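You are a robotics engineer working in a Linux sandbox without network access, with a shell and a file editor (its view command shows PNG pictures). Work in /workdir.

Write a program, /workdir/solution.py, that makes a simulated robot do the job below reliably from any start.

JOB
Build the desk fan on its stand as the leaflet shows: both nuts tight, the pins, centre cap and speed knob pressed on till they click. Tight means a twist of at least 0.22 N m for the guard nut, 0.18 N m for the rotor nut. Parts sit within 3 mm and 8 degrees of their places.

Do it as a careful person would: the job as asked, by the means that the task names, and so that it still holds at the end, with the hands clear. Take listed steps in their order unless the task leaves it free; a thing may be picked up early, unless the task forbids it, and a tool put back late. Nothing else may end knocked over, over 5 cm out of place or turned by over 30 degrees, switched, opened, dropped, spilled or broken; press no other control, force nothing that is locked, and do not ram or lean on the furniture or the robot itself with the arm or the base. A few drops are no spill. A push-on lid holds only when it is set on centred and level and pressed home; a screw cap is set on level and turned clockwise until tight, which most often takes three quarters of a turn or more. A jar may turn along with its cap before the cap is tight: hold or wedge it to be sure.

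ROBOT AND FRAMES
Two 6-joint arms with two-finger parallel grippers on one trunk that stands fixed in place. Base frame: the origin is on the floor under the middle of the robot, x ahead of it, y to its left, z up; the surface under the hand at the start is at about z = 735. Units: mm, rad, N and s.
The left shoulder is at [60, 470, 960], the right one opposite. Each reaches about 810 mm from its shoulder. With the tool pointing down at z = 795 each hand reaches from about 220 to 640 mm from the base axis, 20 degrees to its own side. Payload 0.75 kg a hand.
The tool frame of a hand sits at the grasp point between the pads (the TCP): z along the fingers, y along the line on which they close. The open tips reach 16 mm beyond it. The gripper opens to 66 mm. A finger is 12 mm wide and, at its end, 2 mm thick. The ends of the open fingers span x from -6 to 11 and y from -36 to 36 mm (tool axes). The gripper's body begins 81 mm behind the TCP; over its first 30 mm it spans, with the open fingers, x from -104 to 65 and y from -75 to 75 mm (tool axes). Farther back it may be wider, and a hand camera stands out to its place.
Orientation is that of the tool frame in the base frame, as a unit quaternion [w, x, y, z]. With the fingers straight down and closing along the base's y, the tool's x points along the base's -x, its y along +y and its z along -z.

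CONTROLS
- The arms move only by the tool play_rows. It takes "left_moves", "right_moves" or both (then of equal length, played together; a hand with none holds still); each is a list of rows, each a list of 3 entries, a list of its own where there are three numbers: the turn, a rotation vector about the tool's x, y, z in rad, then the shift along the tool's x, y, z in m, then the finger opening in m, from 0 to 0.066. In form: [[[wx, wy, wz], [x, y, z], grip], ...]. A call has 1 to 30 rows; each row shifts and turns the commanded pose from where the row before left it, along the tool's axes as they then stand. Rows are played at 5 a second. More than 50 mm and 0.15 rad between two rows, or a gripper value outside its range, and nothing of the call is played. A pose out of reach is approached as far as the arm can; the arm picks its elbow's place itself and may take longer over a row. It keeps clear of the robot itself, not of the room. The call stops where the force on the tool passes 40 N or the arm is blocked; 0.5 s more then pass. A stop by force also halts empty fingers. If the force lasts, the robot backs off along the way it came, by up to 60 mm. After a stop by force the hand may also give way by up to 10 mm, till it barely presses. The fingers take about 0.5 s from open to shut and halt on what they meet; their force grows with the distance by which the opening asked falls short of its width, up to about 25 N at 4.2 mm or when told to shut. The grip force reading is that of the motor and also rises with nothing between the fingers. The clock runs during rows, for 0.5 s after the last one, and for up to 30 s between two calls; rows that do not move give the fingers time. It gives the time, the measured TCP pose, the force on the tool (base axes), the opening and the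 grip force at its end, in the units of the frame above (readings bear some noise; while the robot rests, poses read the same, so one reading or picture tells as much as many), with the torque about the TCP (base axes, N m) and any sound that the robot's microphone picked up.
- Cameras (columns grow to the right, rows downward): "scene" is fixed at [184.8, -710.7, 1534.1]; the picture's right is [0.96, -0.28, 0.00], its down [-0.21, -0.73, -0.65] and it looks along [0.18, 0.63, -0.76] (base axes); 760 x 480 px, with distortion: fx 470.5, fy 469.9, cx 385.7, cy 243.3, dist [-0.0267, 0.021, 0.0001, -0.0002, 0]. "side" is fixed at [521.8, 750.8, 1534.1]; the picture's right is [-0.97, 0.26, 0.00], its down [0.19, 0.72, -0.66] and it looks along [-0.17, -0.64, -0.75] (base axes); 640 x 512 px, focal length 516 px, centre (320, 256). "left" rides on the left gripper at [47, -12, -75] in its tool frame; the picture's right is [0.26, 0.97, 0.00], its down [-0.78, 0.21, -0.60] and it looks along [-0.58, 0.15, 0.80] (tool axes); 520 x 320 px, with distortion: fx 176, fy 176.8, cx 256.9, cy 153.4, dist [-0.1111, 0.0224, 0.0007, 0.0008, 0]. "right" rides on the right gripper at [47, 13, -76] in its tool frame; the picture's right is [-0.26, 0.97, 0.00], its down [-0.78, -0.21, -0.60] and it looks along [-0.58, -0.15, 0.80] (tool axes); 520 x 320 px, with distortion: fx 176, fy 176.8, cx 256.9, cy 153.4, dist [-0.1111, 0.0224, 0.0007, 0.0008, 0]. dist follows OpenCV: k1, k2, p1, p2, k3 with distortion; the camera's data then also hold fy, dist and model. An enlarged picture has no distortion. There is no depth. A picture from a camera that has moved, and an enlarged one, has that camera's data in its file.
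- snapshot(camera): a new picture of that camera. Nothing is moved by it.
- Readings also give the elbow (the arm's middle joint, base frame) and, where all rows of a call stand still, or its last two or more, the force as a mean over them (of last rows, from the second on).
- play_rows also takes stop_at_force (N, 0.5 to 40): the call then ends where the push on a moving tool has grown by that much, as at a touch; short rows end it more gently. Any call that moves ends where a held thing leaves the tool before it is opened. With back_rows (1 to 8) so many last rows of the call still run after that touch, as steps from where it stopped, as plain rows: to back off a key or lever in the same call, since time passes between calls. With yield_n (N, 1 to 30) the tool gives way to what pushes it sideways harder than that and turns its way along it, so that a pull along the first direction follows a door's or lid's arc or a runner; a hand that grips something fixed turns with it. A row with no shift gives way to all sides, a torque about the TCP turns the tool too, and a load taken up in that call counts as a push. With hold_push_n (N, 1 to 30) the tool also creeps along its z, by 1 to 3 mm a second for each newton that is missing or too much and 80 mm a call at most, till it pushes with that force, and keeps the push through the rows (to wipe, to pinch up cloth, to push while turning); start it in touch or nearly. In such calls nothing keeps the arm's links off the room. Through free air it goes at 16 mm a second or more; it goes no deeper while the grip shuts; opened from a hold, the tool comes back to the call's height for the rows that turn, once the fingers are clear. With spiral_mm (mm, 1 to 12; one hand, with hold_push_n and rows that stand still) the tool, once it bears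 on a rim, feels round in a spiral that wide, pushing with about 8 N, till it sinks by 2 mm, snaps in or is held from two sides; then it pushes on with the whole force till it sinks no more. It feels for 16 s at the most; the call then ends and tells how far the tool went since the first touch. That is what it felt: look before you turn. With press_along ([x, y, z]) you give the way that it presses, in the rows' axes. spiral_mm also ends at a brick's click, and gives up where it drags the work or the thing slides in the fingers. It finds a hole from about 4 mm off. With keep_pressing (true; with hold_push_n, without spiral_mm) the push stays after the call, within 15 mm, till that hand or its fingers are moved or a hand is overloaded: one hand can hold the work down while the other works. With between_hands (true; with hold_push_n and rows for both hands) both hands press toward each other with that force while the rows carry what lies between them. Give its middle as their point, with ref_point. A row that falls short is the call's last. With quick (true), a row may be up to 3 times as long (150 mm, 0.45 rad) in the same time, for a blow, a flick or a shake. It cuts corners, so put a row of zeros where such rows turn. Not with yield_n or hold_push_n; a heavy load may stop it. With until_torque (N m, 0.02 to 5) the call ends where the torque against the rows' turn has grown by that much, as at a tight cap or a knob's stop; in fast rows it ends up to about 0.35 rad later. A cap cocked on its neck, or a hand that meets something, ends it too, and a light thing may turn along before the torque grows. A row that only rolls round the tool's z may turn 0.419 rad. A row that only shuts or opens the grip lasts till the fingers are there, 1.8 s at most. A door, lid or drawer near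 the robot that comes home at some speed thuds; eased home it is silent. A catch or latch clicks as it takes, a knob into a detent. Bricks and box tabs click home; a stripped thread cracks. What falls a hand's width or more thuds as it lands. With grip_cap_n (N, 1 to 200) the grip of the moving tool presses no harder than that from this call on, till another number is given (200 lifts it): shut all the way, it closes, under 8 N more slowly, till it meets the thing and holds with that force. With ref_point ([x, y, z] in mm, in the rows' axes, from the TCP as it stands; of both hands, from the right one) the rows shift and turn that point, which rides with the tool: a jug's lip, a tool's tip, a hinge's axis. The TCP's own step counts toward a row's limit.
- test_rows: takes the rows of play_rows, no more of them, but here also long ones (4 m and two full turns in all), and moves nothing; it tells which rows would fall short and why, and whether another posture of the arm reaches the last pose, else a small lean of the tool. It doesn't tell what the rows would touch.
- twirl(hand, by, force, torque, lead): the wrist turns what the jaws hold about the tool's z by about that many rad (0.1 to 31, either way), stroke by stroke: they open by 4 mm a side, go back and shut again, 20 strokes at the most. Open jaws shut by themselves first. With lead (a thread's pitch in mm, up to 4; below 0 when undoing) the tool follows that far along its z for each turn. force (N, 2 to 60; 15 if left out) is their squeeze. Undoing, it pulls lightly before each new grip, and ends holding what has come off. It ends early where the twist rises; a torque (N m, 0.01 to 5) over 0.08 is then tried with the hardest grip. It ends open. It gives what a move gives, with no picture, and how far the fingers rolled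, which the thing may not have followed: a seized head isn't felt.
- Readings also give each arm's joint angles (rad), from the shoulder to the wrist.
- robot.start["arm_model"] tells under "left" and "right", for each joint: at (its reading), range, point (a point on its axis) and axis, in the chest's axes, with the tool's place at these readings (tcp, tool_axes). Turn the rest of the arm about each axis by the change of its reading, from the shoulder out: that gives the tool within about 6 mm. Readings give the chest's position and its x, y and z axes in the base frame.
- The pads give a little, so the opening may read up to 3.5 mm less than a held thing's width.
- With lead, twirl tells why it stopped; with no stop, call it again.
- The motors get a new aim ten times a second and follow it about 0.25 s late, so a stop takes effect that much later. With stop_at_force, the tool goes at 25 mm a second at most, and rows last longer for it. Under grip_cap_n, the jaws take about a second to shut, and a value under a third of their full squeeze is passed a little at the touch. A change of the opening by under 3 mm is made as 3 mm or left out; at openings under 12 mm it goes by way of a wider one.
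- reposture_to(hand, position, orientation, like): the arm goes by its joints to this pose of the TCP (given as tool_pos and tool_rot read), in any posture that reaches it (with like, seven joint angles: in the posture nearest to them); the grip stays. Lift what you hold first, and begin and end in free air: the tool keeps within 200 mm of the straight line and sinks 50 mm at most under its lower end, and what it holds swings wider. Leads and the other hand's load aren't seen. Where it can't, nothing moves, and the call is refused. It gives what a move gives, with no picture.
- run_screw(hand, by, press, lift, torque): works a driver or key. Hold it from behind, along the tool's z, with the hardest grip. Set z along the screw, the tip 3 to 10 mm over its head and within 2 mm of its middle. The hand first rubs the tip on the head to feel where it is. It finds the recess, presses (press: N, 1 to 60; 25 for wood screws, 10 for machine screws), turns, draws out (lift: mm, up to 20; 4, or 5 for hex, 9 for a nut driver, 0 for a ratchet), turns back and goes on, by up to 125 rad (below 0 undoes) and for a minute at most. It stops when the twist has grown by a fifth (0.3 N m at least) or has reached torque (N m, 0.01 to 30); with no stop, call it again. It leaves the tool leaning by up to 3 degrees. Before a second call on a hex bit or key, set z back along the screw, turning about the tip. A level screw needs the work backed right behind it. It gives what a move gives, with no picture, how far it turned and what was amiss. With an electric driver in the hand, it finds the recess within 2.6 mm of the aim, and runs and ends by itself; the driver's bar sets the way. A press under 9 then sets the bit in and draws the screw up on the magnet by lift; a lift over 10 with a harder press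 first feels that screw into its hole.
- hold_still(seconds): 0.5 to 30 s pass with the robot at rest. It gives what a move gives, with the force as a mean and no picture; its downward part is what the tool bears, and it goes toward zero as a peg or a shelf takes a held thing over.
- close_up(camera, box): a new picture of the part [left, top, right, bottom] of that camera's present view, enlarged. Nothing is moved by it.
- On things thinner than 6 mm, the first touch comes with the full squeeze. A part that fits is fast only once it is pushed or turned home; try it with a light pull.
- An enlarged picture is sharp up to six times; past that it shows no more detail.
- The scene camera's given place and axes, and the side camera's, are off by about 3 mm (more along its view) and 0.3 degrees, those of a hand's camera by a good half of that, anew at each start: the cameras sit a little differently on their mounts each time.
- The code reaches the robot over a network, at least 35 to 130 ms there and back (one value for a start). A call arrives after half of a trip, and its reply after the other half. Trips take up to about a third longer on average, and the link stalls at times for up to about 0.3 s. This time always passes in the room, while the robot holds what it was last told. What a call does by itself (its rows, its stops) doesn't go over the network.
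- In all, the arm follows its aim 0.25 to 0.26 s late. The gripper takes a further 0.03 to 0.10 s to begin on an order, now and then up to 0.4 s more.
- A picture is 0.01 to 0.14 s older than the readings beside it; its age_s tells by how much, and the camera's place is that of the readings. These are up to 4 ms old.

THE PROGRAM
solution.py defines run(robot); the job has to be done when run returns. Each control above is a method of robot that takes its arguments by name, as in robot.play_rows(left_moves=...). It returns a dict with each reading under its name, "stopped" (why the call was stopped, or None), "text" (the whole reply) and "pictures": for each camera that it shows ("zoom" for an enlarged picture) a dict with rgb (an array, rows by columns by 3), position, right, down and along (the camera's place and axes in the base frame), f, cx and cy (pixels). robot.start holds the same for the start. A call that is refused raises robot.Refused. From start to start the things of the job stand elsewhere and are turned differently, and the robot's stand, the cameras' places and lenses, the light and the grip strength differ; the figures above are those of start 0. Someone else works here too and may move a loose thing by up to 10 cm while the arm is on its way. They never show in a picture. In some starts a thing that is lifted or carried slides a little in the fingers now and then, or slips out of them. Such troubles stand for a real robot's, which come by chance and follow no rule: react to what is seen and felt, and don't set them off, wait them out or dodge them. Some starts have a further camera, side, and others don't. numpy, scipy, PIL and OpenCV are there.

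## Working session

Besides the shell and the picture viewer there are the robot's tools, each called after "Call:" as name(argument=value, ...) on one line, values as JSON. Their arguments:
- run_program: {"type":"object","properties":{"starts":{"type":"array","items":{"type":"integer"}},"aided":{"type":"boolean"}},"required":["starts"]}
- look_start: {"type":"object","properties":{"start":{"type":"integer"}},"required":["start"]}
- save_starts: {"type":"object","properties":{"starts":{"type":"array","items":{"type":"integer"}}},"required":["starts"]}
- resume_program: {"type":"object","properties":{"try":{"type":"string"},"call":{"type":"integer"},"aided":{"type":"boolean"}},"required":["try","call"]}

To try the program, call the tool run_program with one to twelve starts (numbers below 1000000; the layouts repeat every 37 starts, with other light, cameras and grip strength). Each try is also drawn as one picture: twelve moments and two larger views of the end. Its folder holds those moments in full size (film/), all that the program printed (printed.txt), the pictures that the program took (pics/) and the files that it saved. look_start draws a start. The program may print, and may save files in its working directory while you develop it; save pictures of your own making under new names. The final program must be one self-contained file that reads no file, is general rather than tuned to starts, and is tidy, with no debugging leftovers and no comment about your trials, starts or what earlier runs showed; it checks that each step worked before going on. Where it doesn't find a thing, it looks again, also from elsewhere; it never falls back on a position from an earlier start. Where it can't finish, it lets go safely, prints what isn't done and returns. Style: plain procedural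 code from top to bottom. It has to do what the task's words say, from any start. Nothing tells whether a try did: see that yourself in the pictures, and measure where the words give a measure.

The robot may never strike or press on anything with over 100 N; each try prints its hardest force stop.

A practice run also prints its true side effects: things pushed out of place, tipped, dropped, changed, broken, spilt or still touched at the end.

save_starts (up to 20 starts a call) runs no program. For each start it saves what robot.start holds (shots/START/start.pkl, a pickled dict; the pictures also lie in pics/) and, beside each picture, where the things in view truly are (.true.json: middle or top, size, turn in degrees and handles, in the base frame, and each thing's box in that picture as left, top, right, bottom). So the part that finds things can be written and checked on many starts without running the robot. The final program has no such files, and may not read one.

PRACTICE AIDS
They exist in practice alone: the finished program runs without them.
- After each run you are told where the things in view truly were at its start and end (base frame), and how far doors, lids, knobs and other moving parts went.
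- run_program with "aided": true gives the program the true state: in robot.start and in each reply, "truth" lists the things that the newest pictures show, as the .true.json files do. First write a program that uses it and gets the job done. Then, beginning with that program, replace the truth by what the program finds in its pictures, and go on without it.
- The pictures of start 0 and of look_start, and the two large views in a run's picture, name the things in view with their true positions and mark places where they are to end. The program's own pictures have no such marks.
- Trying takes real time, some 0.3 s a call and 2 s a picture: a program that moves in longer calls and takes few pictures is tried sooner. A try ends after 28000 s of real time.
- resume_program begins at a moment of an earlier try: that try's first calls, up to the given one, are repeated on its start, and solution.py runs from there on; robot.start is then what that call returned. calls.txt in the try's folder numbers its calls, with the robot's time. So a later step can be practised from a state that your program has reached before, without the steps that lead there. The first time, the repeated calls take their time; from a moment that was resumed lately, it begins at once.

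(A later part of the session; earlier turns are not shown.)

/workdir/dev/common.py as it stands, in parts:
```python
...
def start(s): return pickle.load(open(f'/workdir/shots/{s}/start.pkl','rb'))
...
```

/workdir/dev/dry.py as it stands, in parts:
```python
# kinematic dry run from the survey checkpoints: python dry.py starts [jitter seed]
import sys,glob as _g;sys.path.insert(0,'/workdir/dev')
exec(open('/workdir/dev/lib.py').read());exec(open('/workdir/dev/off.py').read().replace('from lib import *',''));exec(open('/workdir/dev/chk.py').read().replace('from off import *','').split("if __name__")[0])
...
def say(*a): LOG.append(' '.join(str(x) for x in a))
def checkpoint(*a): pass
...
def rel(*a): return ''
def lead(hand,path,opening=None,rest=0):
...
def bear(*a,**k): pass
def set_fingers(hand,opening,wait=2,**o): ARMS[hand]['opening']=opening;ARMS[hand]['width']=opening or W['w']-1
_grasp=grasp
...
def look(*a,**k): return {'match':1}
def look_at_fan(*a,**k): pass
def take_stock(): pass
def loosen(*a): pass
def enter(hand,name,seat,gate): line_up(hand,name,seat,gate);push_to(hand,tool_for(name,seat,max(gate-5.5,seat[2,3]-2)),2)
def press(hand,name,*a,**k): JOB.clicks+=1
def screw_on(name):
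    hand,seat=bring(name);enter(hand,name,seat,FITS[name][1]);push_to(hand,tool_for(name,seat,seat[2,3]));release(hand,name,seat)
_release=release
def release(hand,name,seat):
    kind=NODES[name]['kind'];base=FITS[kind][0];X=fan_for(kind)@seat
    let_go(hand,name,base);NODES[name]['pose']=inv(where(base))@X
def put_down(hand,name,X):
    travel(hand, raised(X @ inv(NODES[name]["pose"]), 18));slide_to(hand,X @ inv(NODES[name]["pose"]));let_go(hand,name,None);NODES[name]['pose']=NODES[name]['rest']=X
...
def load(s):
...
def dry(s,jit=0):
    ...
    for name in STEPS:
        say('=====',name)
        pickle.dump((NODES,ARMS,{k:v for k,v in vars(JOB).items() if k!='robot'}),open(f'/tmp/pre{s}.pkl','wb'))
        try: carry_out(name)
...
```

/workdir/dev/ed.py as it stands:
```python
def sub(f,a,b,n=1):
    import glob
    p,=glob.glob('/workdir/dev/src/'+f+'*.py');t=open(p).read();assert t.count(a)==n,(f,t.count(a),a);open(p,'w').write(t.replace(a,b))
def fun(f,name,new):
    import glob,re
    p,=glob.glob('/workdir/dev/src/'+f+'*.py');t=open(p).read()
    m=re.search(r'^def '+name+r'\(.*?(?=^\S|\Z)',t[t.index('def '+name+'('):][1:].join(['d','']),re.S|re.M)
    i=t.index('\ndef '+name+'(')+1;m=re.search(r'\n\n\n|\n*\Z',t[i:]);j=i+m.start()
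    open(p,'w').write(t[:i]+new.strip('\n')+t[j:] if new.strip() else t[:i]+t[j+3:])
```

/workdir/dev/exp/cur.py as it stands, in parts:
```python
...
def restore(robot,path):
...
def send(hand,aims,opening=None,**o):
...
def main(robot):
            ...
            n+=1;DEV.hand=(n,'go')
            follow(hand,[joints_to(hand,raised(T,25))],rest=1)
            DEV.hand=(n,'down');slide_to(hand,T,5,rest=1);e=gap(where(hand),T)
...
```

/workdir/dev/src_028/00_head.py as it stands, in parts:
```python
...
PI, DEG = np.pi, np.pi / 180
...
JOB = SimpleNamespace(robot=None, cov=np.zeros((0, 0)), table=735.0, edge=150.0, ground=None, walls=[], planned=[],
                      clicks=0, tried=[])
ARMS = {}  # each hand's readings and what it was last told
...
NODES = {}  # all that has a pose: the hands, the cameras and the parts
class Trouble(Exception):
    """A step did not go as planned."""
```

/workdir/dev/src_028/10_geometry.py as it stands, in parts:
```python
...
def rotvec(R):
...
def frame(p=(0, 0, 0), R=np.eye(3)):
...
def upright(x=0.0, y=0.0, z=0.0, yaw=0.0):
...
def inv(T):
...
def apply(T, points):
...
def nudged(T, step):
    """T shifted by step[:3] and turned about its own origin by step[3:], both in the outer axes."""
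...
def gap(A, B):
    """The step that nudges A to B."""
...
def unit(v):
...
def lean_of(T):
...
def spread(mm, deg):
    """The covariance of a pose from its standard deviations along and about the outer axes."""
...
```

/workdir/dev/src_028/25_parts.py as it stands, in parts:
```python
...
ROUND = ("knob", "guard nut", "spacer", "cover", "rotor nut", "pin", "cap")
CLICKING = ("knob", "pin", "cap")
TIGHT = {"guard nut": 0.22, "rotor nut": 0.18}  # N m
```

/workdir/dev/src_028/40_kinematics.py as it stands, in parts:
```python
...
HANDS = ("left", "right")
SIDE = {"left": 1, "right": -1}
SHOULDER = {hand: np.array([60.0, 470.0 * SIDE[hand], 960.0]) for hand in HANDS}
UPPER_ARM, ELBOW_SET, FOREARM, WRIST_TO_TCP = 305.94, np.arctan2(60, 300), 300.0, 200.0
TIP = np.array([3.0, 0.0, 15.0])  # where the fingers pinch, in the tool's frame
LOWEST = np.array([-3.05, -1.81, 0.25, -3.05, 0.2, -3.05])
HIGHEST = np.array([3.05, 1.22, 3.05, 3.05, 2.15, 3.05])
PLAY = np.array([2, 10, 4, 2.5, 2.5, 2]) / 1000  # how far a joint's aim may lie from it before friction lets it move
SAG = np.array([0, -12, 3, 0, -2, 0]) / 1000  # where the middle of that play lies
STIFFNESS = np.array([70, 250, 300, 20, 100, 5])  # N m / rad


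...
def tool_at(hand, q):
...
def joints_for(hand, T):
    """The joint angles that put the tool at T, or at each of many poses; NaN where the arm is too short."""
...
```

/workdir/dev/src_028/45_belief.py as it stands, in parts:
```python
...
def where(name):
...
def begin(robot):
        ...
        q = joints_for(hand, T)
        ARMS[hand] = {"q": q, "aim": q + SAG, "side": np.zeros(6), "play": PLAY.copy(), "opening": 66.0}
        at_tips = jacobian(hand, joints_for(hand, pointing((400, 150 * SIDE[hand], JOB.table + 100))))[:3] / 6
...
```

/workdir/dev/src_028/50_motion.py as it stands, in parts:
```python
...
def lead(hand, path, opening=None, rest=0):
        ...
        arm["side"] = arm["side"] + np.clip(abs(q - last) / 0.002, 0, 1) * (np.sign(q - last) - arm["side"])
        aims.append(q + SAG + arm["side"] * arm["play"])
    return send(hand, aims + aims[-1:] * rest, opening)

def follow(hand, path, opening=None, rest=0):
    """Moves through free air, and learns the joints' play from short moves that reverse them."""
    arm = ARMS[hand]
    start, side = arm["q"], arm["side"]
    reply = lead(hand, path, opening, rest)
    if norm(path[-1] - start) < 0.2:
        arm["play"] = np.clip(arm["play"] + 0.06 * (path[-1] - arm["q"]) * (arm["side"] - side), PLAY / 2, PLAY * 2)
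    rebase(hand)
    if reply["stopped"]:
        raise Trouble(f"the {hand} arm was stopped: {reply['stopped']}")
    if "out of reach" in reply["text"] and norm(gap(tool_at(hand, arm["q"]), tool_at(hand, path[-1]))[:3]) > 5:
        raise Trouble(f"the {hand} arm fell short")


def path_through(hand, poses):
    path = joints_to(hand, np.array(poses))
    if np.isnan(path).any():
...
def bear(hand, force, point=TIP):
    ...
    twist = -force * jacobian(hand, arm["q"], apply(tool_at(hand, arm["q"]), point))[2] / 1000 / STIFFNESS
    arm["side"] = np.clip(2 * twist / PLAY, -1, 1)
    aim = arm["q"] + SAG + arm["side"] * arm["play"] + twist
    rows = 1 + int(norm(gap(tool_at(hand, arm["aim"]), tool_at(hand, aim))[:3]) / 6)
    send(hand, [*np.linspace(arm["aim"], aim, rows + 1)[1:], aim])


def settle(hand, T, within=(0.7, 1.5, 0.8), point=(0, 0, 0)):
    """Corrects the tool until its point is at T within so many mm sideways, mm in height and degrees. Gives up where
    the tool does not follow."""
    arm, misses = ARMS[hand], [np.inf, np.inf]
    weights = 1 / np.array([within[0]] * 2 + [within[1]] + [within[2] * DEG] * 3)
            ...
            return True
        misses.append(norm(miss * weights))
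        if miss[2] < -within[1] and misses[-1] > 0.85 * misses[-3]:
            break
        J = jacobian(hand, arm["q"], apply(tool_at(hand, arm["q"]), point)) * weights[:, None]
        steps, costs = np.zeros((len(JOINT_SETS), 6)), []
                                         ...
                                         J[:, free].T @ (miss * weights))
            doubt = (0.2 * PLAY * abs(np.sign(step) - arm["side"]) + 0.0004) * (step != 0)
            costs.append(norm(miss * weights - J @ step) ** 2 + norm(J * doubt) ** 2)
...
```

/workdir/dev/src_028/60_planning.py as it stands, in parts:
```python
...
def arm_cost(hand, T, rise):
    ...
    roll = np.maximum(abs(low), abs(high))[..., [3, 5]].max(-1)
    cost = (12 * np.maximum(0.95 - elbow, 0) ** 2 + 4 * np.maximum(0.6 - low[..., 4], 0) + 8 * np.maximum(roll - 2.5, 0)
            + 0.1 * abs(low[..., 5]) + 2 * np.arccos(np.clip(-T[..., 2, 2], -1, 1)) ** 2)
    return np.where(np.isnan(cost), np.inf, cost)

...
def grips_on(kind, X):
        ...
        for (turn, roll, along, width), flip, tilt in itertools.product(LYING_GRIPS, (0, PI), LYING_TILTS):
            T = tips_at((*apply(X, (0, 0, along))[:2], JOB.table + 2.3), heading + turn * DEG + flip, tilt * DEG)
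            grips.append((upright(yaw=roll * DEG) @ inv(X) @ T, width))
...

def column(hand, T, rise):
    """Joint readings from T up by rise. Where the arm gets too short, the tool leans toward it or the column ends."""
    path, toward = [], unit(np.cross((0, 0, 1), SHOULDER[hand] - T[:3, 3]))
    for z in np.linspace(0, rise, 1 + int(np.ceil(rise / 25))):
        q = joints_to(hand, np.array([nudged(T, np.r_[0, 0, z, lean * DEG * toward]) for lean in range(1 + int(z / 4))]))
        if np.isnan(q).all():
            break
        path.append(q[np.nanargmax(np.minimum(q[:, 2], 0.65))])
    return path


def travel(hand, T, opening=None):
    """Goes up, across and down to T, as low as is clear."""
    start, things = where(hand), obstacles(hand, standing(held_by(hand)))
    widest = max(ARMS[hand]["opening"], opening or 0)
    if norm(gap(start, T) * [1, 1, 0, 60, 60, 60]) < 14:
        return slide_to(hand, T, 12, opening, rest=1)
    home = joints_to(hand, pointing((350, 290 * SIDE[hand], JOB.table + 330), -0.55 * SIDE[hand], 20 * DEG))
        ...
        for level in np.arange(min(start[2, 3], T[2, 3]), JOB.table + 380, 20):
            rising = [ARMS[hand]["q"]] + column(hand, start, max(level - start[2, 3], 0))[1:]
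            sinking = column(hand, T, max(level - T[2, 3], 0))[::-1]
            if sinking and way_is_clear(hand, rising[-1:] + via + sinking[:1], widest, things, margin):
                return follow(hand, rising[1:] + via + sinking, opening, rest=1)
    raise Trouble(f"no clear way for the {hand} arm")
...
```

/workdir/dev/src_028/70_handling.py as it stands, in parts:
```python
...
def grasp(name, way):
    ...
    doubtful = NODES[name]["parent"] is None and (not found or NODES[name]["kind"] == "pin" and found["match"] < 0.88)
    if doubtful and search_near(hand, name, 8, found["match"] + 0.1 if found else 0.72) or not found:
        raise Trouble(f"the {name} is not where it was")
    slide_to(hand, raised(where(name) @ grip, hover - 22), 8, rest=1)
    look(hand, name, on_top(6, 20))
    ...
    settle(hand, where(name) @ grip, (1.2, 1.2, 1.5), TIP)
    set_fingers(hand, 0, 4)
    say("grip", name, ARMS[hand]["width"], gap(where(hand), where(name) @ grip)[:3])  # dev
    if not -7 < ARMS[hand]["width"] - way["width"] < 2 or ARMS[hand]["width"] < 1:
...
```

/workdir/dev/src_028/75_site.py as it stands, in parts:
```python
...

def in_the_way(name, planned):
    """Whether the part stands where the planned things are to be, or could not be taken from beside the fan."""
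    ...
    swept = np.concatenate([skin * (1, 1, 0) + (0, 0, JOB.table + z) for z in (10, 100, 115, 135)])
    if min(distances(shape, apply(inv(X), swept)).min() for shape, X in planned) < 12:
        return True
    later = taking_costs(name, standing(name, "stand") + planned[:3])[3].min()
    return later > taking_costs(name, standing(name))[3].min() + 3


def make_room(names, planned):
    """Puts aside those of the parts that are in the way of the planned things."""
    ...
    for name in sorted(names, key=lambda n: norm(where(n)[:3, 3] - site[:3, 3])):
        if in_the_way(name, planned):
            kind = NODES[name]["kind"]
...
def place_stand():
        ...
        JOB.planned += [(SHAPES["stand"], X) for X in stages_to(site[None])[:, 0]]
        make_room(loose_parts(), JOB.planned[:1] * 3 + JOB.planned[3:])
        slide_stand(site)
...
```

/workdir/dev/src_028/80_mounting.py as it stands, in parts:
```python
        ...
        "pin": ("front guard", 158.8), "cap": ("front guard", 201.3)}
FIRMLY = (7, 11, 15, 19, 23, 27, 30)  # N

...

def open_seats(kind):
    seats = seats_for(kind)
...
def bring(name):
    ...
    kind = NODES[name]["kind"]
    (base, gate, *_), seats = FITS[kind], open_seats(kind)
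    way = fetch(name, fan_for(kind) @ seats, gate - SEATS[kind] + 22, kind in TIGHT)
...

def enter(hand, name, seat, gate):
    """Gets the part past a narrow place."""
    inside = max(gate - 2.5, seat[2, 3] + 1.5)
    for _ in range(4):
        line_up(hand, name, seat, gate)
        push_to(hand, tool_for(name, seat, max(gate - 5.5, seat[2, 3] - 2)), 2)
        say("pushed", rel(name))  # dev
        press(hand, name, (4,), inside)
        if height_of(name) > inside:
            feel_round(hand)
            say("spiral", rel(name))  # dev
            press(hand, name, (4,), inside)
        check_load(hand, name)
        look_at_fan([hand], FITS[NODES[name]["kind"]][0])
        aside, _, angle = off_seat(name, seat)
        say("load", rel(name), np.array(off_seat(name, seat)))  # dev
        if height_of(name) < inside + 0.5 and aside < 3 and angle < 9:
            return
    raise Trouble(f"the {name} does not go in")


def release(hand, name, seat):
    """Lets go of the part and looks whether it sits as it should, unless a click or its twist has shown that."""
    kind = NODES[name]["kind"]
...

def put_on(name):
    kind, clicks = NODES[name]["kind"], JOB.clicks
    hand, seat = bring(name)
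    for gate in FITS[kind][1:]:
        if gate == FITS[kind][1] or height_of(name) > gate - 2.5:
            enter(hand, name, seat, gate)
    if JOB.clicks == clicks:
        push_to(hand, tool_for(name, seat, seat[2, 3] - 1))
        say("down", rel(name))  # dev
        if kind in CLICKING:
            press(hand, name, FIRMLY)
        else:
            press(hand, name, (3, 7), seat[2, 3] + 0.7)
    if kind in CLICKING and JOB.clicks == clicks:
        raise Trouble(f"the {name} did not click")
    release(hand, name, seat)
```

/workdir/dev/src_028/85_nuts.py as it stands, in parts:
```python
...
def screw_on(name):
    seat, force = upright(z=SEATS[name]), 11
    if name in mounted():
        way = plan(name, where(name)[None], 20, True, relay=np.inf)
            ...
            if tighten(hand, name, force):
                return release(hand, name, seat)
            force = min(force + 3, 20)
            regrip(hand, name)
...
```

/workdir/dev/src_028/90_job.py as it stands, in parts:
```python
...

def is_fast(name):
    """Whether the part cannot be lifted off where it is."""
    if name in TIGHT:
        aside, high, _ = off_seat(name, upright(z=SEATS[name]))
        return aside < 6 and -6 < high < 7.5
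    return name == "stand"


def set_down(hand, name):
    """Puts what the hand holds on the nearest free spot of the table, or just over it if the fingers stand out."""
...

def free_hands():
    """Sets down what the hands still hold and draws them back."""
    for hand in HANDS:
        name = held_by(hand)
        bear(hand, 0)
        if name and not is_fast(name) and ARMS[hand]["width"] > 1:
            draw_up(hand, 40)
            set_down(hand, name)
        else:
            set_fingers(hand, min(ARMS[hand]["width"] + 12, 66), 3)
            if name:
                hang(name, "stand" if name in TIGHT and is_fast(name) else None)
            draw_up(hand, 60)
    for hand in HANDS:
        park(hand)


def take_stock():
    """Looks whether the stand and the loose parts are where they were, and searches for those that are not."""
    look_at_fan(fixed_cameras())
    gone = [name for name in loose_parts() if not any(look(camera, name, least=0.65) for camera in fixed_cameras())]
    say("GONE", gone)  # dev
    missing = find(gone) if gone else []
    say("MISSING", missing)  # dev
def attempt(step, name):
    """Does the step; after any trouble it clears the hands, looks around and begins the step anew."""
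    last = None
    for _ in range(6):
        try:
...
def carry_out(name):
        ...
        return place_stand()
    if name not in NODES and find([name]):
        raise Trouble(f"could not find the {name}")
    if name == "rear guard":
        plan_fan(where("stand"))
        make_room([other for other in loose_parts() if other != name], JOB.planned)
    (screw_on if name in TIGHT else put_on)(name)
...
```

```bash
cd /workdir && grep -B6 -A6 "left the tool" runs/026_start1/log.txt | cut -c1-170 | head -40; python - <<'E'
import pickle
s=pickle.load(open('/workdir/shots/0/start.pkl','rb'))
m=s['arm_model']['left'];print([j['range'] for j in m['joints']] if 'joints' in m else m)
E
for s in 17 18 43; do grep -h -B4 -A2 "not where it was" runs/028_start$s/log.txt | cut -c1-130 | head -7; done
```

```text
  98.8 c109   see 039 left blade 1 m0.90 n131 s0  [-0.4 -0.3 -0.1] [-0.1 -0.3  0.6]
 103.5 c111   see 040 left blade 1 m0.88 n140 s1  [ 0.  -0.2 -0.1] [ 0.1 -0.3  0.3]
 111.3 c118   see 041 left blade 1 m0.91 n185 s15  [ 7.4 -1.3  3.5] [ 0.1 -0.6 -0.8]
 119.4 c120   see 042 left stand m0.92 n241 s2  [ 1.3  3.2 -0.5] [ 0.4 -0.1  0.1]
 121.0 c122   see 043 left stand m0.91 n330 s1  [0.  0.3 0.1] [ 0.2  0.  -0. ]
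 130.4 c130 grip stand 31.1 [-0.21  0.1   0.32]
 139.6 c132   < play_rows stopped in row 8 (left hand): the held thing left the tool; the commanded pose is now the measured one []
 141.4 c133 slid tip [428.4  78.2 854.4] w 0.0 F [-0.7  1.4  2.5] pre [ -1.4   2.7 -10.8]
 145.6 c137   see 044 scene stand m0.90 n762 s12  [18.6  3.7 -1.2] [ 0.1  0.  -1.3]
 145.6 c138   see 045 side stand m0.91 n761 s5  [-0.  -0.4  0.8] [-0.2  0.  -0.1]
 145.6 c139   see 046 left stand m0.90 n190 s1  [ 0.9  0.4 -0.3] [ 0.2 -0.1  0.1]
 145.6 c139 CHECKPOINT stand real 218
 145.6 c139 ===== knob
{'at': [0.87197, 0.09512, 0.0, 1.38143, 0.00052, 1.68093, 0.86952], 'range': [[-3.05433, 3.05433], [-1.81514, 1.22173], [0.0, 0.0], [0.03491, 3.10669], [-3.05433, 3.05433], [-1.8326, 2.19911], [-3.05433, 3.05433]], 'point': [[60.0, 470.0, -48.0], [60.0, 470.0, 0.0], [60.0, 470.0, 0.0], [116.5, 402.8, 293.0], [244.6, 250.4, 311.8], [308.6, 174.1, 321.2], [307.5, 175.4, 216.5]], 'axis': [[0.0, 0.0, -1.0], [0.7656, 0.6433, 0.0], [0.0, 0.0, 0.0], [0.7656, 0.6433, 0.0], [-0.6405, 0.7622, -0.0941], [0.7656, 0.6433, -0.0006], [0.0107, -0.0118, 0.9999]], 'slides': [False, False, False, False, False, False, False], 'tcp': [306.5, 176.5, 121.5], 'tool_axes': [[-0.9999, 0.0017, 0.0099], [0.0018, 0.9999, 0.0118], [-0.0099, 0.0118, -0.9999]]}
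 613.8 c664   see 348 right blade 2 m0.90 n199 s1  [ 0.4 -0.9  0.6] [0.  0.  0.5]
 613.8 c664 PLAN blade 2 left cost 0.14 True [292. 207. 860.] tilt [0. 0.]
 620.7 c667   see 349 left blade 2 m0.15 n246 s8 BAD [-3.   6.1  0.1] [ 0.1  0.1 -4.1]
 620.7 c668 SEARCH blade 2 left 0.2302871789170208 90.04163056034261 [ 20.43 -41.57   0.69   0.     0.    -0.08]
 620.7 c668 TROUBLE the blade 2 is not where it was
 635.4 c677   see 350 scene stand m0.86 n467 s0  [ 0.5  0.7 -0.9] [ 0.  -0.1  0. ]
 635.4 c678   see 351 side stand m0.78 n365 s0  [-0.3  0.6 -0.8] [0. 0. 0.]
1282.7 c1523 ===== cap
1282.7 c1523 PLAN cap left cost 0.48 True [409. 106. 930.] tilt [15. 15.]
1290.5 c1525   see 871 left cap m0.24 n79 s25 BAD [ -9.4 -37.4   0.6] [ -0.   -0.1 -38.4]
1290.5 c1526 SEARCH cap left 0.11746340227230631 109.23401871576775 [-0.01  0.16  0.46  0.    0.   -0.  ]
1290.5 c1526 TROUBLE the cap is not where it was
1304.4 c1535   see 872 scene stand m0.80 n241 s1  [ 0.5  0.1 -0.1] [ 0.1 -0.1 -0.2]
1304.4 c1536   see 873 side stand m0.85 n392 s0  [ 0.2  0.2 -0.4] [ 0. -0.  0.]
 634.6 c805 ===== blade 4
 634.6 c805 PLAN blade 4 right cost 3.50 False [ 301. -118.  735.] tilt [0. 0.]
 644.2 c808   see 456 right blade 4 m0.19 n188 s15 BAD [11.1 -0.  -0.1] [-0.1  0.   0.2]
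 644.2 c809 SEARCH blade 4 right 0.19889306400331921 258.84419177103416 [ 2.54 35.05  0.29  0.    0.   -2.69]
 644.2 c809 TROUBLE the blade 4 is not where it was
 658.4 c818   see 457 scene stand m0.88 n315 s0  [ 0.  -0.5 -0.5] [ 0. -0.  0.]
 658.4 c819   see 458 side stand m0.87 n339 s0  [ 0.  -1.3 -1.3] [-0. -0. -0.]
```

```bash
cd /workdir/dev && cat > /tmp/e.py <<'E'
import sys;sys.path.insert(0,'/workdir/dev')
from ed import *
sub('40','''LOWEST = np.array([-3.05, -1.81, 0.25, -3.05, 0.2, -3.05])
HIGHEST = np.array([3.05, 1.22, 3.05, 3.05, 2.15, 3.05])
PLAY = np.array([2, 10, 4, 2.5, 2.5, 2]) / 1000  # how far a joint's aim may lie from it before friction lets it move
SAG = np.array([0, -12, 3, 0, -2, 0]) / 1000  # where the middle of that play lies
STIFFNESS = np.array([70, 250, 300, 20, 100, 5])  # N m / rad
''','''NAIL = np.array([7.0, 0.0, 16.0])  # the corner of the shut fingertips
LOWEST = np.array([-3.02, -1.78, 0.28, -3.02, 0.23, -3.02])
HIGHEST = np.array([3.02, 1.19, 3.02, 3.02, 2.12, 3.02])
SAG = np.array([0, -11, 3, 0, -2.5, 0]) / 1000  # a joint's aim less its reading, in the middle of its play
STIFFNESS = np.array([70, 250, 300, 20, 100, 5])  # N m / rad


def play_at(q):
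    """How far each joint's aim may stray before friction lets it move; the shoulder's grows with its load."""
    reach = UPPER_ARM * np.sin(q[1] + ELBOW_SET) + FOREARM * np.sin(q[1] + q[2])
    return np.array([2, 1.7 + 0.026 * abs(reach), 6.4, 3, 3.6, 1.8]) / 1000
''')
sub('45','"side": np.zeros(6), "play": PLAY.copy(), ','"side": np.zeros(6), ')
fun('50','joints_to','''
def joints_to(hand, T, slack=0.0):
    """What the joints will read when the tool truly stands at T; NaN where they pass their limits by over slack."""
    q = joints_for(hand, T @ inv(NODES[hand]["pose"])) - NODES[hand + " arm"]["pose"]
    return np.where(((q > LOWEST - slack) & (q < HIGHEST + slack)).all(-1, keepdims=True), q, np.nan)
''')
fun('50','rebase','''
def rebase(hand, known=False):
    """In free air the aim lies within the joints' play, on a side that may be known; all beyond is drift."""
    arm, play = ARMS[hand], play_at(ARMS[hand]["q"])
    arm["side"] = np.where(known, arm["side"], np.clip((arm["aim"] - arm["q"] - SAG) / play, -1, 1))
    arm["aim"] = arm["q"] + SAG + arm["side"] * play
''')
sub('50','aims.append(q + SAG + arm["side"] * arm["play"])','aims.append(q + SAG + arm["side"] * play_at(q))')
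fun('50','follow','''
def follow(hand, path, opening=None, rest=0):
    """Moves through free air."""
    arm, start = ARMS[hand], ARMS[hand]["q"]
    reply = lead(hand, path, opening, rest)
    if reply["stopped"]:
        raise Trouble(f"the {hand} arm was stopped: {reply['stopped']}")
    known = abs(arm["q"] - start) > 0.0015
    if len(path) == 1:
        arm["side"] = np.sign(arm["q"] - start)
    rebase(hand, known)
    if "out of reach" in reply["text"] and norm(gap(tool_at(hand, arm["q"]), tool_at(hand, path[-1]))[:3]) > 5:
        raise Trouble(f"the {hand} arm fell short")
''')
sub('50','path = joints_to(hand, np.array(poses))','path = joints_to(hand, np.array(poses), 0.06)')
sub('50','''    arm["side"] = np.clip(2 * twist / PLAY, -1, 1)
    aim = arm["q"] + SAG + arm["side"] * arm["play"] + twist
''','''    arm["side"] = np.clip(2 * twist / play_at(arm["q"]), -1, 1)
    aim = arm["q"] + SAG + arm["side"] * play_at(arm["q"]) + twist
''')
sub('50','''    send(hand, [*np.linspace(arm["aim"], aim, rows + 1)[1:], aim])
''','''    return send(hand, [*np.linspace(arm["aim"], aim, rows + 1)[1:], aim])


def press(hand, point, forces, sink):
    """Bears down with one force after the other, till something clicks, or the tool's point has sunk by so many mm
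    or slips aside."""
    start = apply(where(hand), point)
    for force in forces:
        went = apply(where(hand), point) - start
        if JOB.clicks or -went[2] >= sink or norm(went[:2]) > 3.5 or bear(hand, force, point)["stopped"]:
            break
        say("bear", force, ARMS[hand]["force"], apply(where(hand), point) - start)  # dev
''')
sub('50','''        misses.append(norm(miss * weights))
        if miss[2] < -within[1] and misses[-1] > 0.85 * misses[-3]:
            break
''','''        heights.append(-miss[2])
        if min(heights[-3:]) > within[1] and heights[-1] > 0.7 * heights[-3]:
            break
        miss[2] *= not -within[1] < miss[2] < 0
''')
sub('50','arm, misses = ARMS[hand], [np.inf, np.inf]','arm, heights = ARMS[hand], [0, 0]')
sub('50','(0.2 * PLAY * abs(','(0.15 * play_at(arm["q"]) * abs(')
sub('50','''Gives up where
    the tool does not follow."""''','''Gives up where
    something holds the tool up."""''')
sub('60','JOB.table + 2.3), heading','JOB.table + 3), heading')
sub('60','''    cost = (12 * np.maximum(0.95 - elbow, 0) ** 2 + 4 * np.maximum(0.6 - low[..., 4], 0) + 8 * np.maximum(roll - 2.5, 0)
            + 0.1 * abs(low[..., 5]) + 2''','''    cost = (12 * np.maximum(0.95 - elbow, 0) ** 2 + 4 * np.maximum(0.6 - low[..., 4], 0)
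            + 20 * np.maximum(low[..., 1] - 1.1, 0) + 8 * np.maximum(roll - 2.5, 0)
            + 0.1 * abs(low[..., 5]) + 2''')
fun('60','column','''
def column(hand, T, rise):
    """Joint readings from T up by rise. Where the arm gets too short, the tool leans toward it or the column ends."""
    path, toward = [], unit(np.cross((0, 0, 1), SHOULDER[hand] - T[:3, 3]))
    for z in np.linspace(0, rise, 1 + int(np.ceil(rise / 25))):
        leaning = [nudged(T, np.r_[0, 0, z, lean * DEG * toward]) for lean in range(1 + int(z / 4))]
        q = joints_to(hand, np.array(leaning), 0.06 * (z < 30))
        if not np.isnan(q).all():
            path.append(q[np.nanargmax(np.minimum(q[:, 2], 0.65))])
        elif path:
            break
    return path
''')
sub('60','''            rising = [ARMS[hand]["q"]] + column(hand, start, max(level - start[2, 3], 0))[1:]
            sinking = column(hand, T, max(level - T[2, 3], 0))[::-1]
            if sinking and way_is_clear(hand, rising[-1:] + via + sinking[:1], widest, things, margin):
''','''            rising = [ARMS[hand]["q"]] + column(hand, start, max(level - start[2, 3], 0))[1:]
            sinking = column(hand, T, max(level - T[2, 3], 0))[::-1]
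            if way_is_clear(hand, rising[-1:] + via + sinking[:1], widest, things, margin):
''')
sub('60','''    if norm(gap(start, T) * [1, 1, 0, 60, 60, 60]) < 14:
''','''    path_through(hand, [T])
    if norm(gap(start, T) * [1, 1, 0, 60, 60, 60]) < 14:
''')
# handling
sub('70','''    if doubtful and search_near(hand, name, 8, found["match"] + 0.1 if found else 0.72) or not found:
        raise Trouble(f"the {name} is not where it was")
''','''    shifted = doubtful and search_near(hand, name, 8, found["match"] + 0.1 if found else 0.72)
    if shifted or not found:
        if not shifted and name != "stand":
            del NODES[name]
        raise Trouble(f"the {name} is not where it was")
''')
sub('70','''    set_fingers(hand, 0, 4)
    say("grip"''','''    if set_fingers(hand, 0, 4)["stopped"]:
        set_fingers(hand, 0, 4)
    say("grip"''')
sub('75','''for shape, X in planned) < 12:''','''for shape, X in planned) < margin:''')
sub('75','def in_the_way(name, planned):','def in_the_way(name, planned, margin):')
sub('75','return later > taking_costs(name, standing(name))[3].min() + 3','return later > max(taking_costs(name, standing(name))[3].min() + 1, 1.8)')
sub('75','def make_room(names, planned):','def make_room(names, planned, margin):')
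sub('75','if in_the_way(name, planned):','if in_the_way(name, planned, margin):')
sub('75','JOB.planned[:1] * 3 + JOB.planned[3:])','JOB.planned[:1] * 3 + JOB.planned[3:], 15)')
# mounting
sub('80','FIRMLY = (7, 11, 15, 19, 23, 27, 30)  # N','''FIRMLY = (7, 11, 15, 19, 23, 27, 30, 33)  # N
IN_THE_GRIP = {"knob": FIRMLY[:5], "cap": FIRMLY[:5], "pin": FIRMLY[:1]}  # what they bear without slipping''')
fun('80','off_seat','''
def nearest_seat(name):
    kind = NODES[name]["kind"]
    seats = seats_for(kind)
    return seats[norm((fan_for(kind) @ seats - where(name))[:, :3] * [30, 30, 30, 1], axis=(1, 2)).argmin()]


def off_seat(name):
    """How far the part is from the nearest seat: mm sideways, mm too high, and degrees."""
    miss = inv(fan_for(NODES[name]["kind"]) @ nearest_seat(name)) @ where(name)
    angle = lean_of(miss) if NODES[name]["kind"] in ROUND else norm(rotvec(miss))
    return norm(miss[:2, 3]), miss[2, 3], angle / DEG


def suppose_in_place(name, parent):
    """For a part that has left the fingers at its place: it most likely stands in there."""
    X = raised(fan_for(NODES[name]["kind"]) @ nearest_seat(name), 3)
    put_node(name, FITS[NODES[name]["kind"]][0], inv(where(FITS[NODES[name]["kind"]][0])) @ X, spread((1, 1, 3), 3))
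    hang(name, parent)
''')
fun('80','press','''
def press_down(hand, name, forces, height):
    press(hand, NODES[name]["pose"][:3, 3], forces, height_of(name) - height)
''')
fun('80','enter','''
def enter(hand, name, seat, gate):
    """Gets the part past a narrow place."""
    inside = max(gate - 2.5, seat[2, 3] + 1.5)
    for _ in range(4):
        line_up(hand, name, seat, gate)
        push_to(hand, tool_for(name, seat, max(gate - 5.5, seat[2, 3] - 2)), 2)
        say("pushed", rel(name))  # dev
        press_down(hand, name, (4,), inside)
        if height_of(name) > inside and not JOB.clicks:
            feel_round(hand)
            say("spiral", rel(name))  # dev
            press_down(hand, name, (4,), inside)
        if JOB.clicks:
            return
        check_load(hand, name)
        look_at_fan([hand], FITS[NODES[name]["kind"]][0])
        aside, _, angle = off_seat(name)
        say("load", rel(name), np.array(off_seat(name)))  # dev
        if height_of(name) < inside + 0.5 and aside < 3 and angle < 9:
            return
    raise Trouble(f"the {name} does not go in")
''')
fun('80','release','''
def release(hand, name):
    bear(hand, 0)
    let_go(hand, name, FITS[NODES[name]["kind"]][0])
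    if off_seat(name)[1] < -2:
        suppose_in_place(name, NODES[name]["parent"])


def check_seat(hand, name):
    """Looks whether the part sits as it should, unless a click or its twist has shown that. One that has yet to click
    only has to stand in its place."""
    kind = NODES[name]["kind"]
    base = FITS[kind][0]
    loosen(name, spread((0.5, 0.5, 2), 1))
    look_at_fan([*fixed_cameras(), hand], base)
    found = [look(camera, name, spread(3, 6)) for camera in (hand, *fixed_cameras())]
    say("DONE", rel(name), np.array(off_seat(name)), [bool(f) for f in found])  # dev
    allowed = (3, 9, 12) if kind in CLICKING else (2.4, 1.8, 6.5)
    if not (JOB.clicks or kind in TIGHT or any(found) and (np.abs(off_seat(name)) < allowed).all()):
        hang(name, None)
        raise Trouble(f"the {name} does not sit right")
    if JOB.clicks or kind not in CLICKING:
        seat = inv(where(base)) @ fan_for(kind) @ nearest_seat(name)
        pin_down(name, base, seat, spread((0.4, 0.4, 1), (0.7, 0.7, 1e3 if kind in ROUND else 1.5)))


def top_of(name):
    return frame(apply(where(name), (0, 0, shape_of(name)["edges"][:, 2].max())))


def press_home(name):
    """Presses on the middle of the part with the shut fingertips."""
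    touches = np.array([pointing((0, 0, 0), turn * PI / 12, tilt * DEG) @ frame(-NAIL)
                        for turn in range(24) for tilt in TILTS])
    cost = holding_costs(top_of(name)[None], touches, np.zeros(len(touches)), standing(name), 20)
    cost += np.array([[[0.7 * is_parked(hand)]] for hand in HANDS])
    if cost.min() == np.inf:
        raise Trouble(f"no way to press on the {name}")
    h, _, g = np.unravel_index(cost.argmin(), cost.shape)
    hand, touch = HANDS[h], touches[g]
    say("PLAN press", hand, "cost %.2f" % cost.min(), np.arccos(-touch[2, 2]) / DEG)  # dev
    park(other_hand(hand))
    travel(hand, raised(top_of(name) @ touch, 20), 0)
    look_at_fan([hand], name)
    slide_to(hand, raised(top_of(name) @ touch, 3.5), 5)
    settle(hand, raised(top_of(name) @ touch, 3.5), (0.9, 1.5, 3), NAIL)
    push_to(hand, raised(top_of(name) @ touch, -2))
    say("down", apply(where(hand), NAIL) - top_of(name)[:3, 3])  # dev
    press(hand, NAIL, FIRMLY, off_seat(name)[1] + 6)
    bear(hand, 0)
    draw_up(hand, 30)
    loosen(name, spread((0, 0, 4), 2))
    return hand
''')
fun('80','put_on','''
def put_on(name):
    kind = NODES[name]["kind"]
    hand, seat = bring(name)
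    for gate in FITS[kind][1:]:
        if gate == FITS[kind][1] or height_of(name) > gate - 2.5:
            enter(hand, name, seat, gate)
    if not JOB.clicks and (kind in CLICKING or height_of(name) > SEATS[kind] + 1.2):
        push_to(hand, tool_for(name, seat, SEATS[kind] - 1))
        say("down", rel(name))  # dev
        press_down(hand, name, IN_THE_GRIP.get(kind, (3, 7)), SEATS[kind] + (-2.5 if kind in CLICKING else 0.7))
    if kind == "front guard":  # its lugs have to lie right over those of the rear guard
        settle(hand, tool_for(name, seat, SEATS[kind] + 1), (0.6, 1, 0.4), NODES[name]["pose"][:3, 3])
    if kind == "pin" and not JOB.clicks and height_of(name) > SEATS[kind] + 5.5:  # it may stand on the lower lug
        feel_round(hand)
        say("spiral", rel(name))  # dev
    release(hand, name)
    check_seat(hand, name)
    for _ in range(2):
        if kind in CLICKING and not JOB.clicks:
            check_seat(press_home(name), name)
    if kind in CLICKING and not JOB.clicks:
        hang(name, None)
        raise Trouble(f"the {name} did not click")
''')
fun('60','park','''
def parking(hand):
    """The pose in which the arm is folded over the robot's own stand, out of the cameras' way."""
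    return pointing((60, 240 * SIDE[hand], JOB.table + 260), -PI / 2 * SIDE[hand])


def is_parked(hand):
    return norm(gap(where(hand), parking(hand))[:3]) < 40


def park(hand):
    if not is_parked(hand):
        travel(hand, parking(hand))
''')
sub('85','''                return release(hand, name, seat)
''','''                release(hand, name)
                return check_seat(hand, name)
''')
sub('85','''    seat, force = upright(z=SEATS[name]), 11
''','''    force = 11
''')
fun('90','is_fast','''
def is_fast(name):
    """Whether the part cannot be lifted off where it is."""
    if name in TIGHT:
        aside, high, _ = off_seat(name)
        return aside < 6 and -6 < high < 7.5
    return name == "stand" or JOB.clicks > 0
''')
fun('90','free_hands','''
def free_hands():
    """Sets down what the hands still hold and draws them back."""
    for hand in HANDS:
        name = held_by(hand)
        bear(hand, 0)
        if name and not is_fast(name) and ARMS[hand]["width"] > 1:
            draw_up(hand, 40)
            if ARMS[hand]["width"] > 1:
                set_down(hand, name)
        name = held_by(hand)
        set_fingers(hand, min(ARMS[hand]["width"] + 12, 66), 3)
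        if name and is_fast(name):
            hang(name, None if name == "stand" else FITS[NODES[name]["kind"]][0])
        elif name and is_at_its_place(name):
            suppose_in_place(name, None)
        elif name:
            del NODES[name]
        if not is_parked(hand):
            draw_up(hand, 60)
    for hand in HANDS:
        park(hand)
''')
sub('90','def set_down(hand, name):','''def is_at_its_place(name):
    return FITS[NODES[name]["kind"]][0] in ["stand", *mounted()] and off_seat(name)[0] < 15 and off_seat(name)[1] < 70


def set_down(hand, name):''')
fun('90','take_stock','''
def take_stock():
    """Looks whether the stand and the parts on the table are where they were, and searches for those that are not."""
    look_at_fan(fixed_cameras())
    gone = [name for name in loose_parts() if where(name)[2, 3] < JOB.table + 15
            and not any(look(camera, name, least=0.65) for camera in fixed_cameras())]
    gone += [name for name in STEPS if name not in NODES]
    say("GONE", gone)  # dev
    missing = find(gone) if gone else []
    say("MISSING", missing)  # dev
''')
sub('90','''    last = None
    for _ in range(6):''','''    last, JOB.clicks = None, 0
    for _ in range(6):''')
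sub('90','''    if name not in NODES and find([name]):
        raise Trouble(f"could not find the {name}")
''','''    if name not in NODES and find([name]):
        raise Trouble(f"could not find the {name}")
    if JOB.clicks:
        return suppose_in_place(name, FITS[NODES[name]["kind"]][0])
''')
sub('90','if other != name], JOB.planned)','if other != name], JOB.planned, 25)')
E
python /tmp/e.py && grep -n "PLAY\|\"play\"\|off_seat(name, \|release(" src/*.py dry.py exp/base.py
```

```text
src/80_mounting.py:130:def release(hand, name):
src/80_mounting.py:199:    release(hand, name)
src/85_nuts.py:76:                release(hand, name)
dry.py:25:    hand,seat=bring(name);enter(hand,name,seat,FITS[name][1]);push_to(hand,tool_for(name,seat,seat[2,3]));release(hand,name,seat)
dry.py:27:def release(hand,name,seat):
```

```bash
cd /workdir/dev && cat > /tmp/e.py <<'E'
import sys;sys.path.insert(0,'/workdir/dev')
from ed import *
fun('80','open_seats','''
def open_seats(name):
    kind = NODES[name]["kind"]
    seats = seats_for(kind)
    for other in mounted():
        if other != name and NODES[other]["kind"] == kind:
            seats = seats[norm((fan_for(kind) @ seats - where(other))[:, :3, 3], axis=1) > 12]
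    return seats
''')
fun('80','nearest_seat','''
def nearest_seat(name):
    seats = open_seats(name)
    misses = fan_for(NODES[name]["kind"]) @ seats - where(name)
    return seats[norm(misses[:, :3] * [30, 30, 30, 1], axis=(1, 2)).argmin()]
''')
fun('80','suppose_in_place','''
def suppose_in_place(name, parent):
    """For a part that has left the fingers at its place: it most likely stands in there."""
    kind = NODES[name]["kind"]
    base = FITS[kind][0]
    put_node(name, base, inv(where(base)) @ fan_for(kind) @ raised(nearest_seat(name), 3), spread((1, 1, 3), 3))
    hang(name, parent)
''')
sub('80','FITS[kind], open_seats(kind)','FITS[kind], open_seats(name)')
sub('90',' and off_seat(name)[0] < 15 and off_seat(name)[1] < 70',' and off_seat(name)[0] < 15')
sub('90','''                free_hands()
                take_stock()
''','''                free_hands()
            if last and JOB.ground is not None:
                take_stock()
''')
E
python /tmp/e.py && python - <<'E'
t=open('/workdir/dev/dry.py').read()
t=t.replace("def press(hand,name,*a,**k): JOB.clicks+=1","def press(hand,point,forces,sink):\n    if forces[-1]>20: JOB.clicks+=1\ndef feel_round(hand): pass\ndef check_seat(*a): pass")
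t=t.replace("release(hand,name,seat)\n_release","release(hand,name)\n_release").replace("def release(hand,name,seat):\n    kind=NODES[name]['kind'];base=FITS[kind][0];X=fan_for(kind)@seat","def release(hand,name):\n    kind=NODES[name]['kind'];base=FITS[kind][0];X=fan_for(kind)@nearest_seat(name)")
t=t.replace("def set_fingers(hand,opening,wait=2,**o): ARMS[hand]['opening']=opening;ARMS[hand]['width']=opening or W['w']-1","def set_fingers(hand,opening,wait=2,**o): ARMS[hand]['opening']=opening;ARMS[hand]['width']=opening or W['w']-1;return {'stopped':None}")
t=t.replace("        say('=====',name)\n","        say('=====',name);JOB.clicks=0\n")
open('/workdir/dev/dry.py','w').write(t)
E
cat > exp/r1.py <<'E'
def resume(robot,path,steps):
    restore(robot,path)
    for name in steps:
        say('=====',name);attempt(carry_out,name);checkpoint(name)
    free_hands()
def main(robot): resume(robot,'/workdir/runs/028_start41/ck_front_guard.pkl.gz',STEPS[-5:])
E
./x.sh exp/r1.py; grep -h "CHECKPOINT front" ../runs/028_start{41,43,10}/log.txt; export OMP_NUM_THREADS=1; timeout 500 python dry.py "[14]" 2>&1 | tail -5
```

```text
2281 lines
 983.2 c1212 CHECKPOINT front guard real 2102
1013.2 c1284 CHECKPOINT front guard real 2240
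1227.8 c1363 CHECKPOINT front guard real 2578
14 e197  [ 392. -100.] -165  aside 6 grips 27 109s ok ['blade 4=3.6']
```

```bash
cd /workdir && ls && wc -l dev/src/*.py && cat dev/x.sh dev/build.py dev/exp/r1.py 2>/dev/null || cat exp/r1.py
```

```text
dev
pics
runs
shots
solution.py
start0
view
    24 dev/src/00_head.py
    87 dev/src/10_geometry.py
   113 dev/src/20_shapes.py
   130 dev/src/25_parts.py
   176 dev/src/30_fitting.py
    96 dev/src/40_kinematics.py
   113 dev/src/45_belief.py
   140 dev/src/50_motion.py
   121 dev/src/55_looking.py
   121 dev/src/57_survey.py
   292 dev/src/60_planning.py
   136 dev/src/65_finding.py
    85 dev/src/70_handling.py
   165 dev/src/75_site.py
   210 dev/src/80_mounting.py
    82 dev/src/85_nuts.py
   116 dev/src/90_job.py
  2207 total
cd /workdir/dev; cat exp/base.py "$@" > exp/cur.py; python build.py exp/cur.py
import sys,glob
parts=sorted(glob.glob('/workdir/dev/src/*.py'))
upto=sys.argv[2] if len(sys.argv)>2 else '99'
txt=''.join(open(f).read() for f in parts if f.split('/')[-1][:2]<=upto)
if len(sys.argv)>1 and sys.argv[1]!='-': txt+='\n'+open(sys.argv[1]).read()
open('/workdir/solution.py','w').write(txt.rstrip()+'\n')
compile(txt,'s','exec');print(len(txt.splitlines()),'lines')
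def resume(robot,path,steps):
    restore(robot,path)
    for name in steps:
        say('=====',name);attempt(carry_out,name);checkpoint(name)
    free_hands()
def main(robot): resume(robot,'/workdir/runs/028_start41/ck_front_guard.pkl.gz',STEPS[-5:])
```

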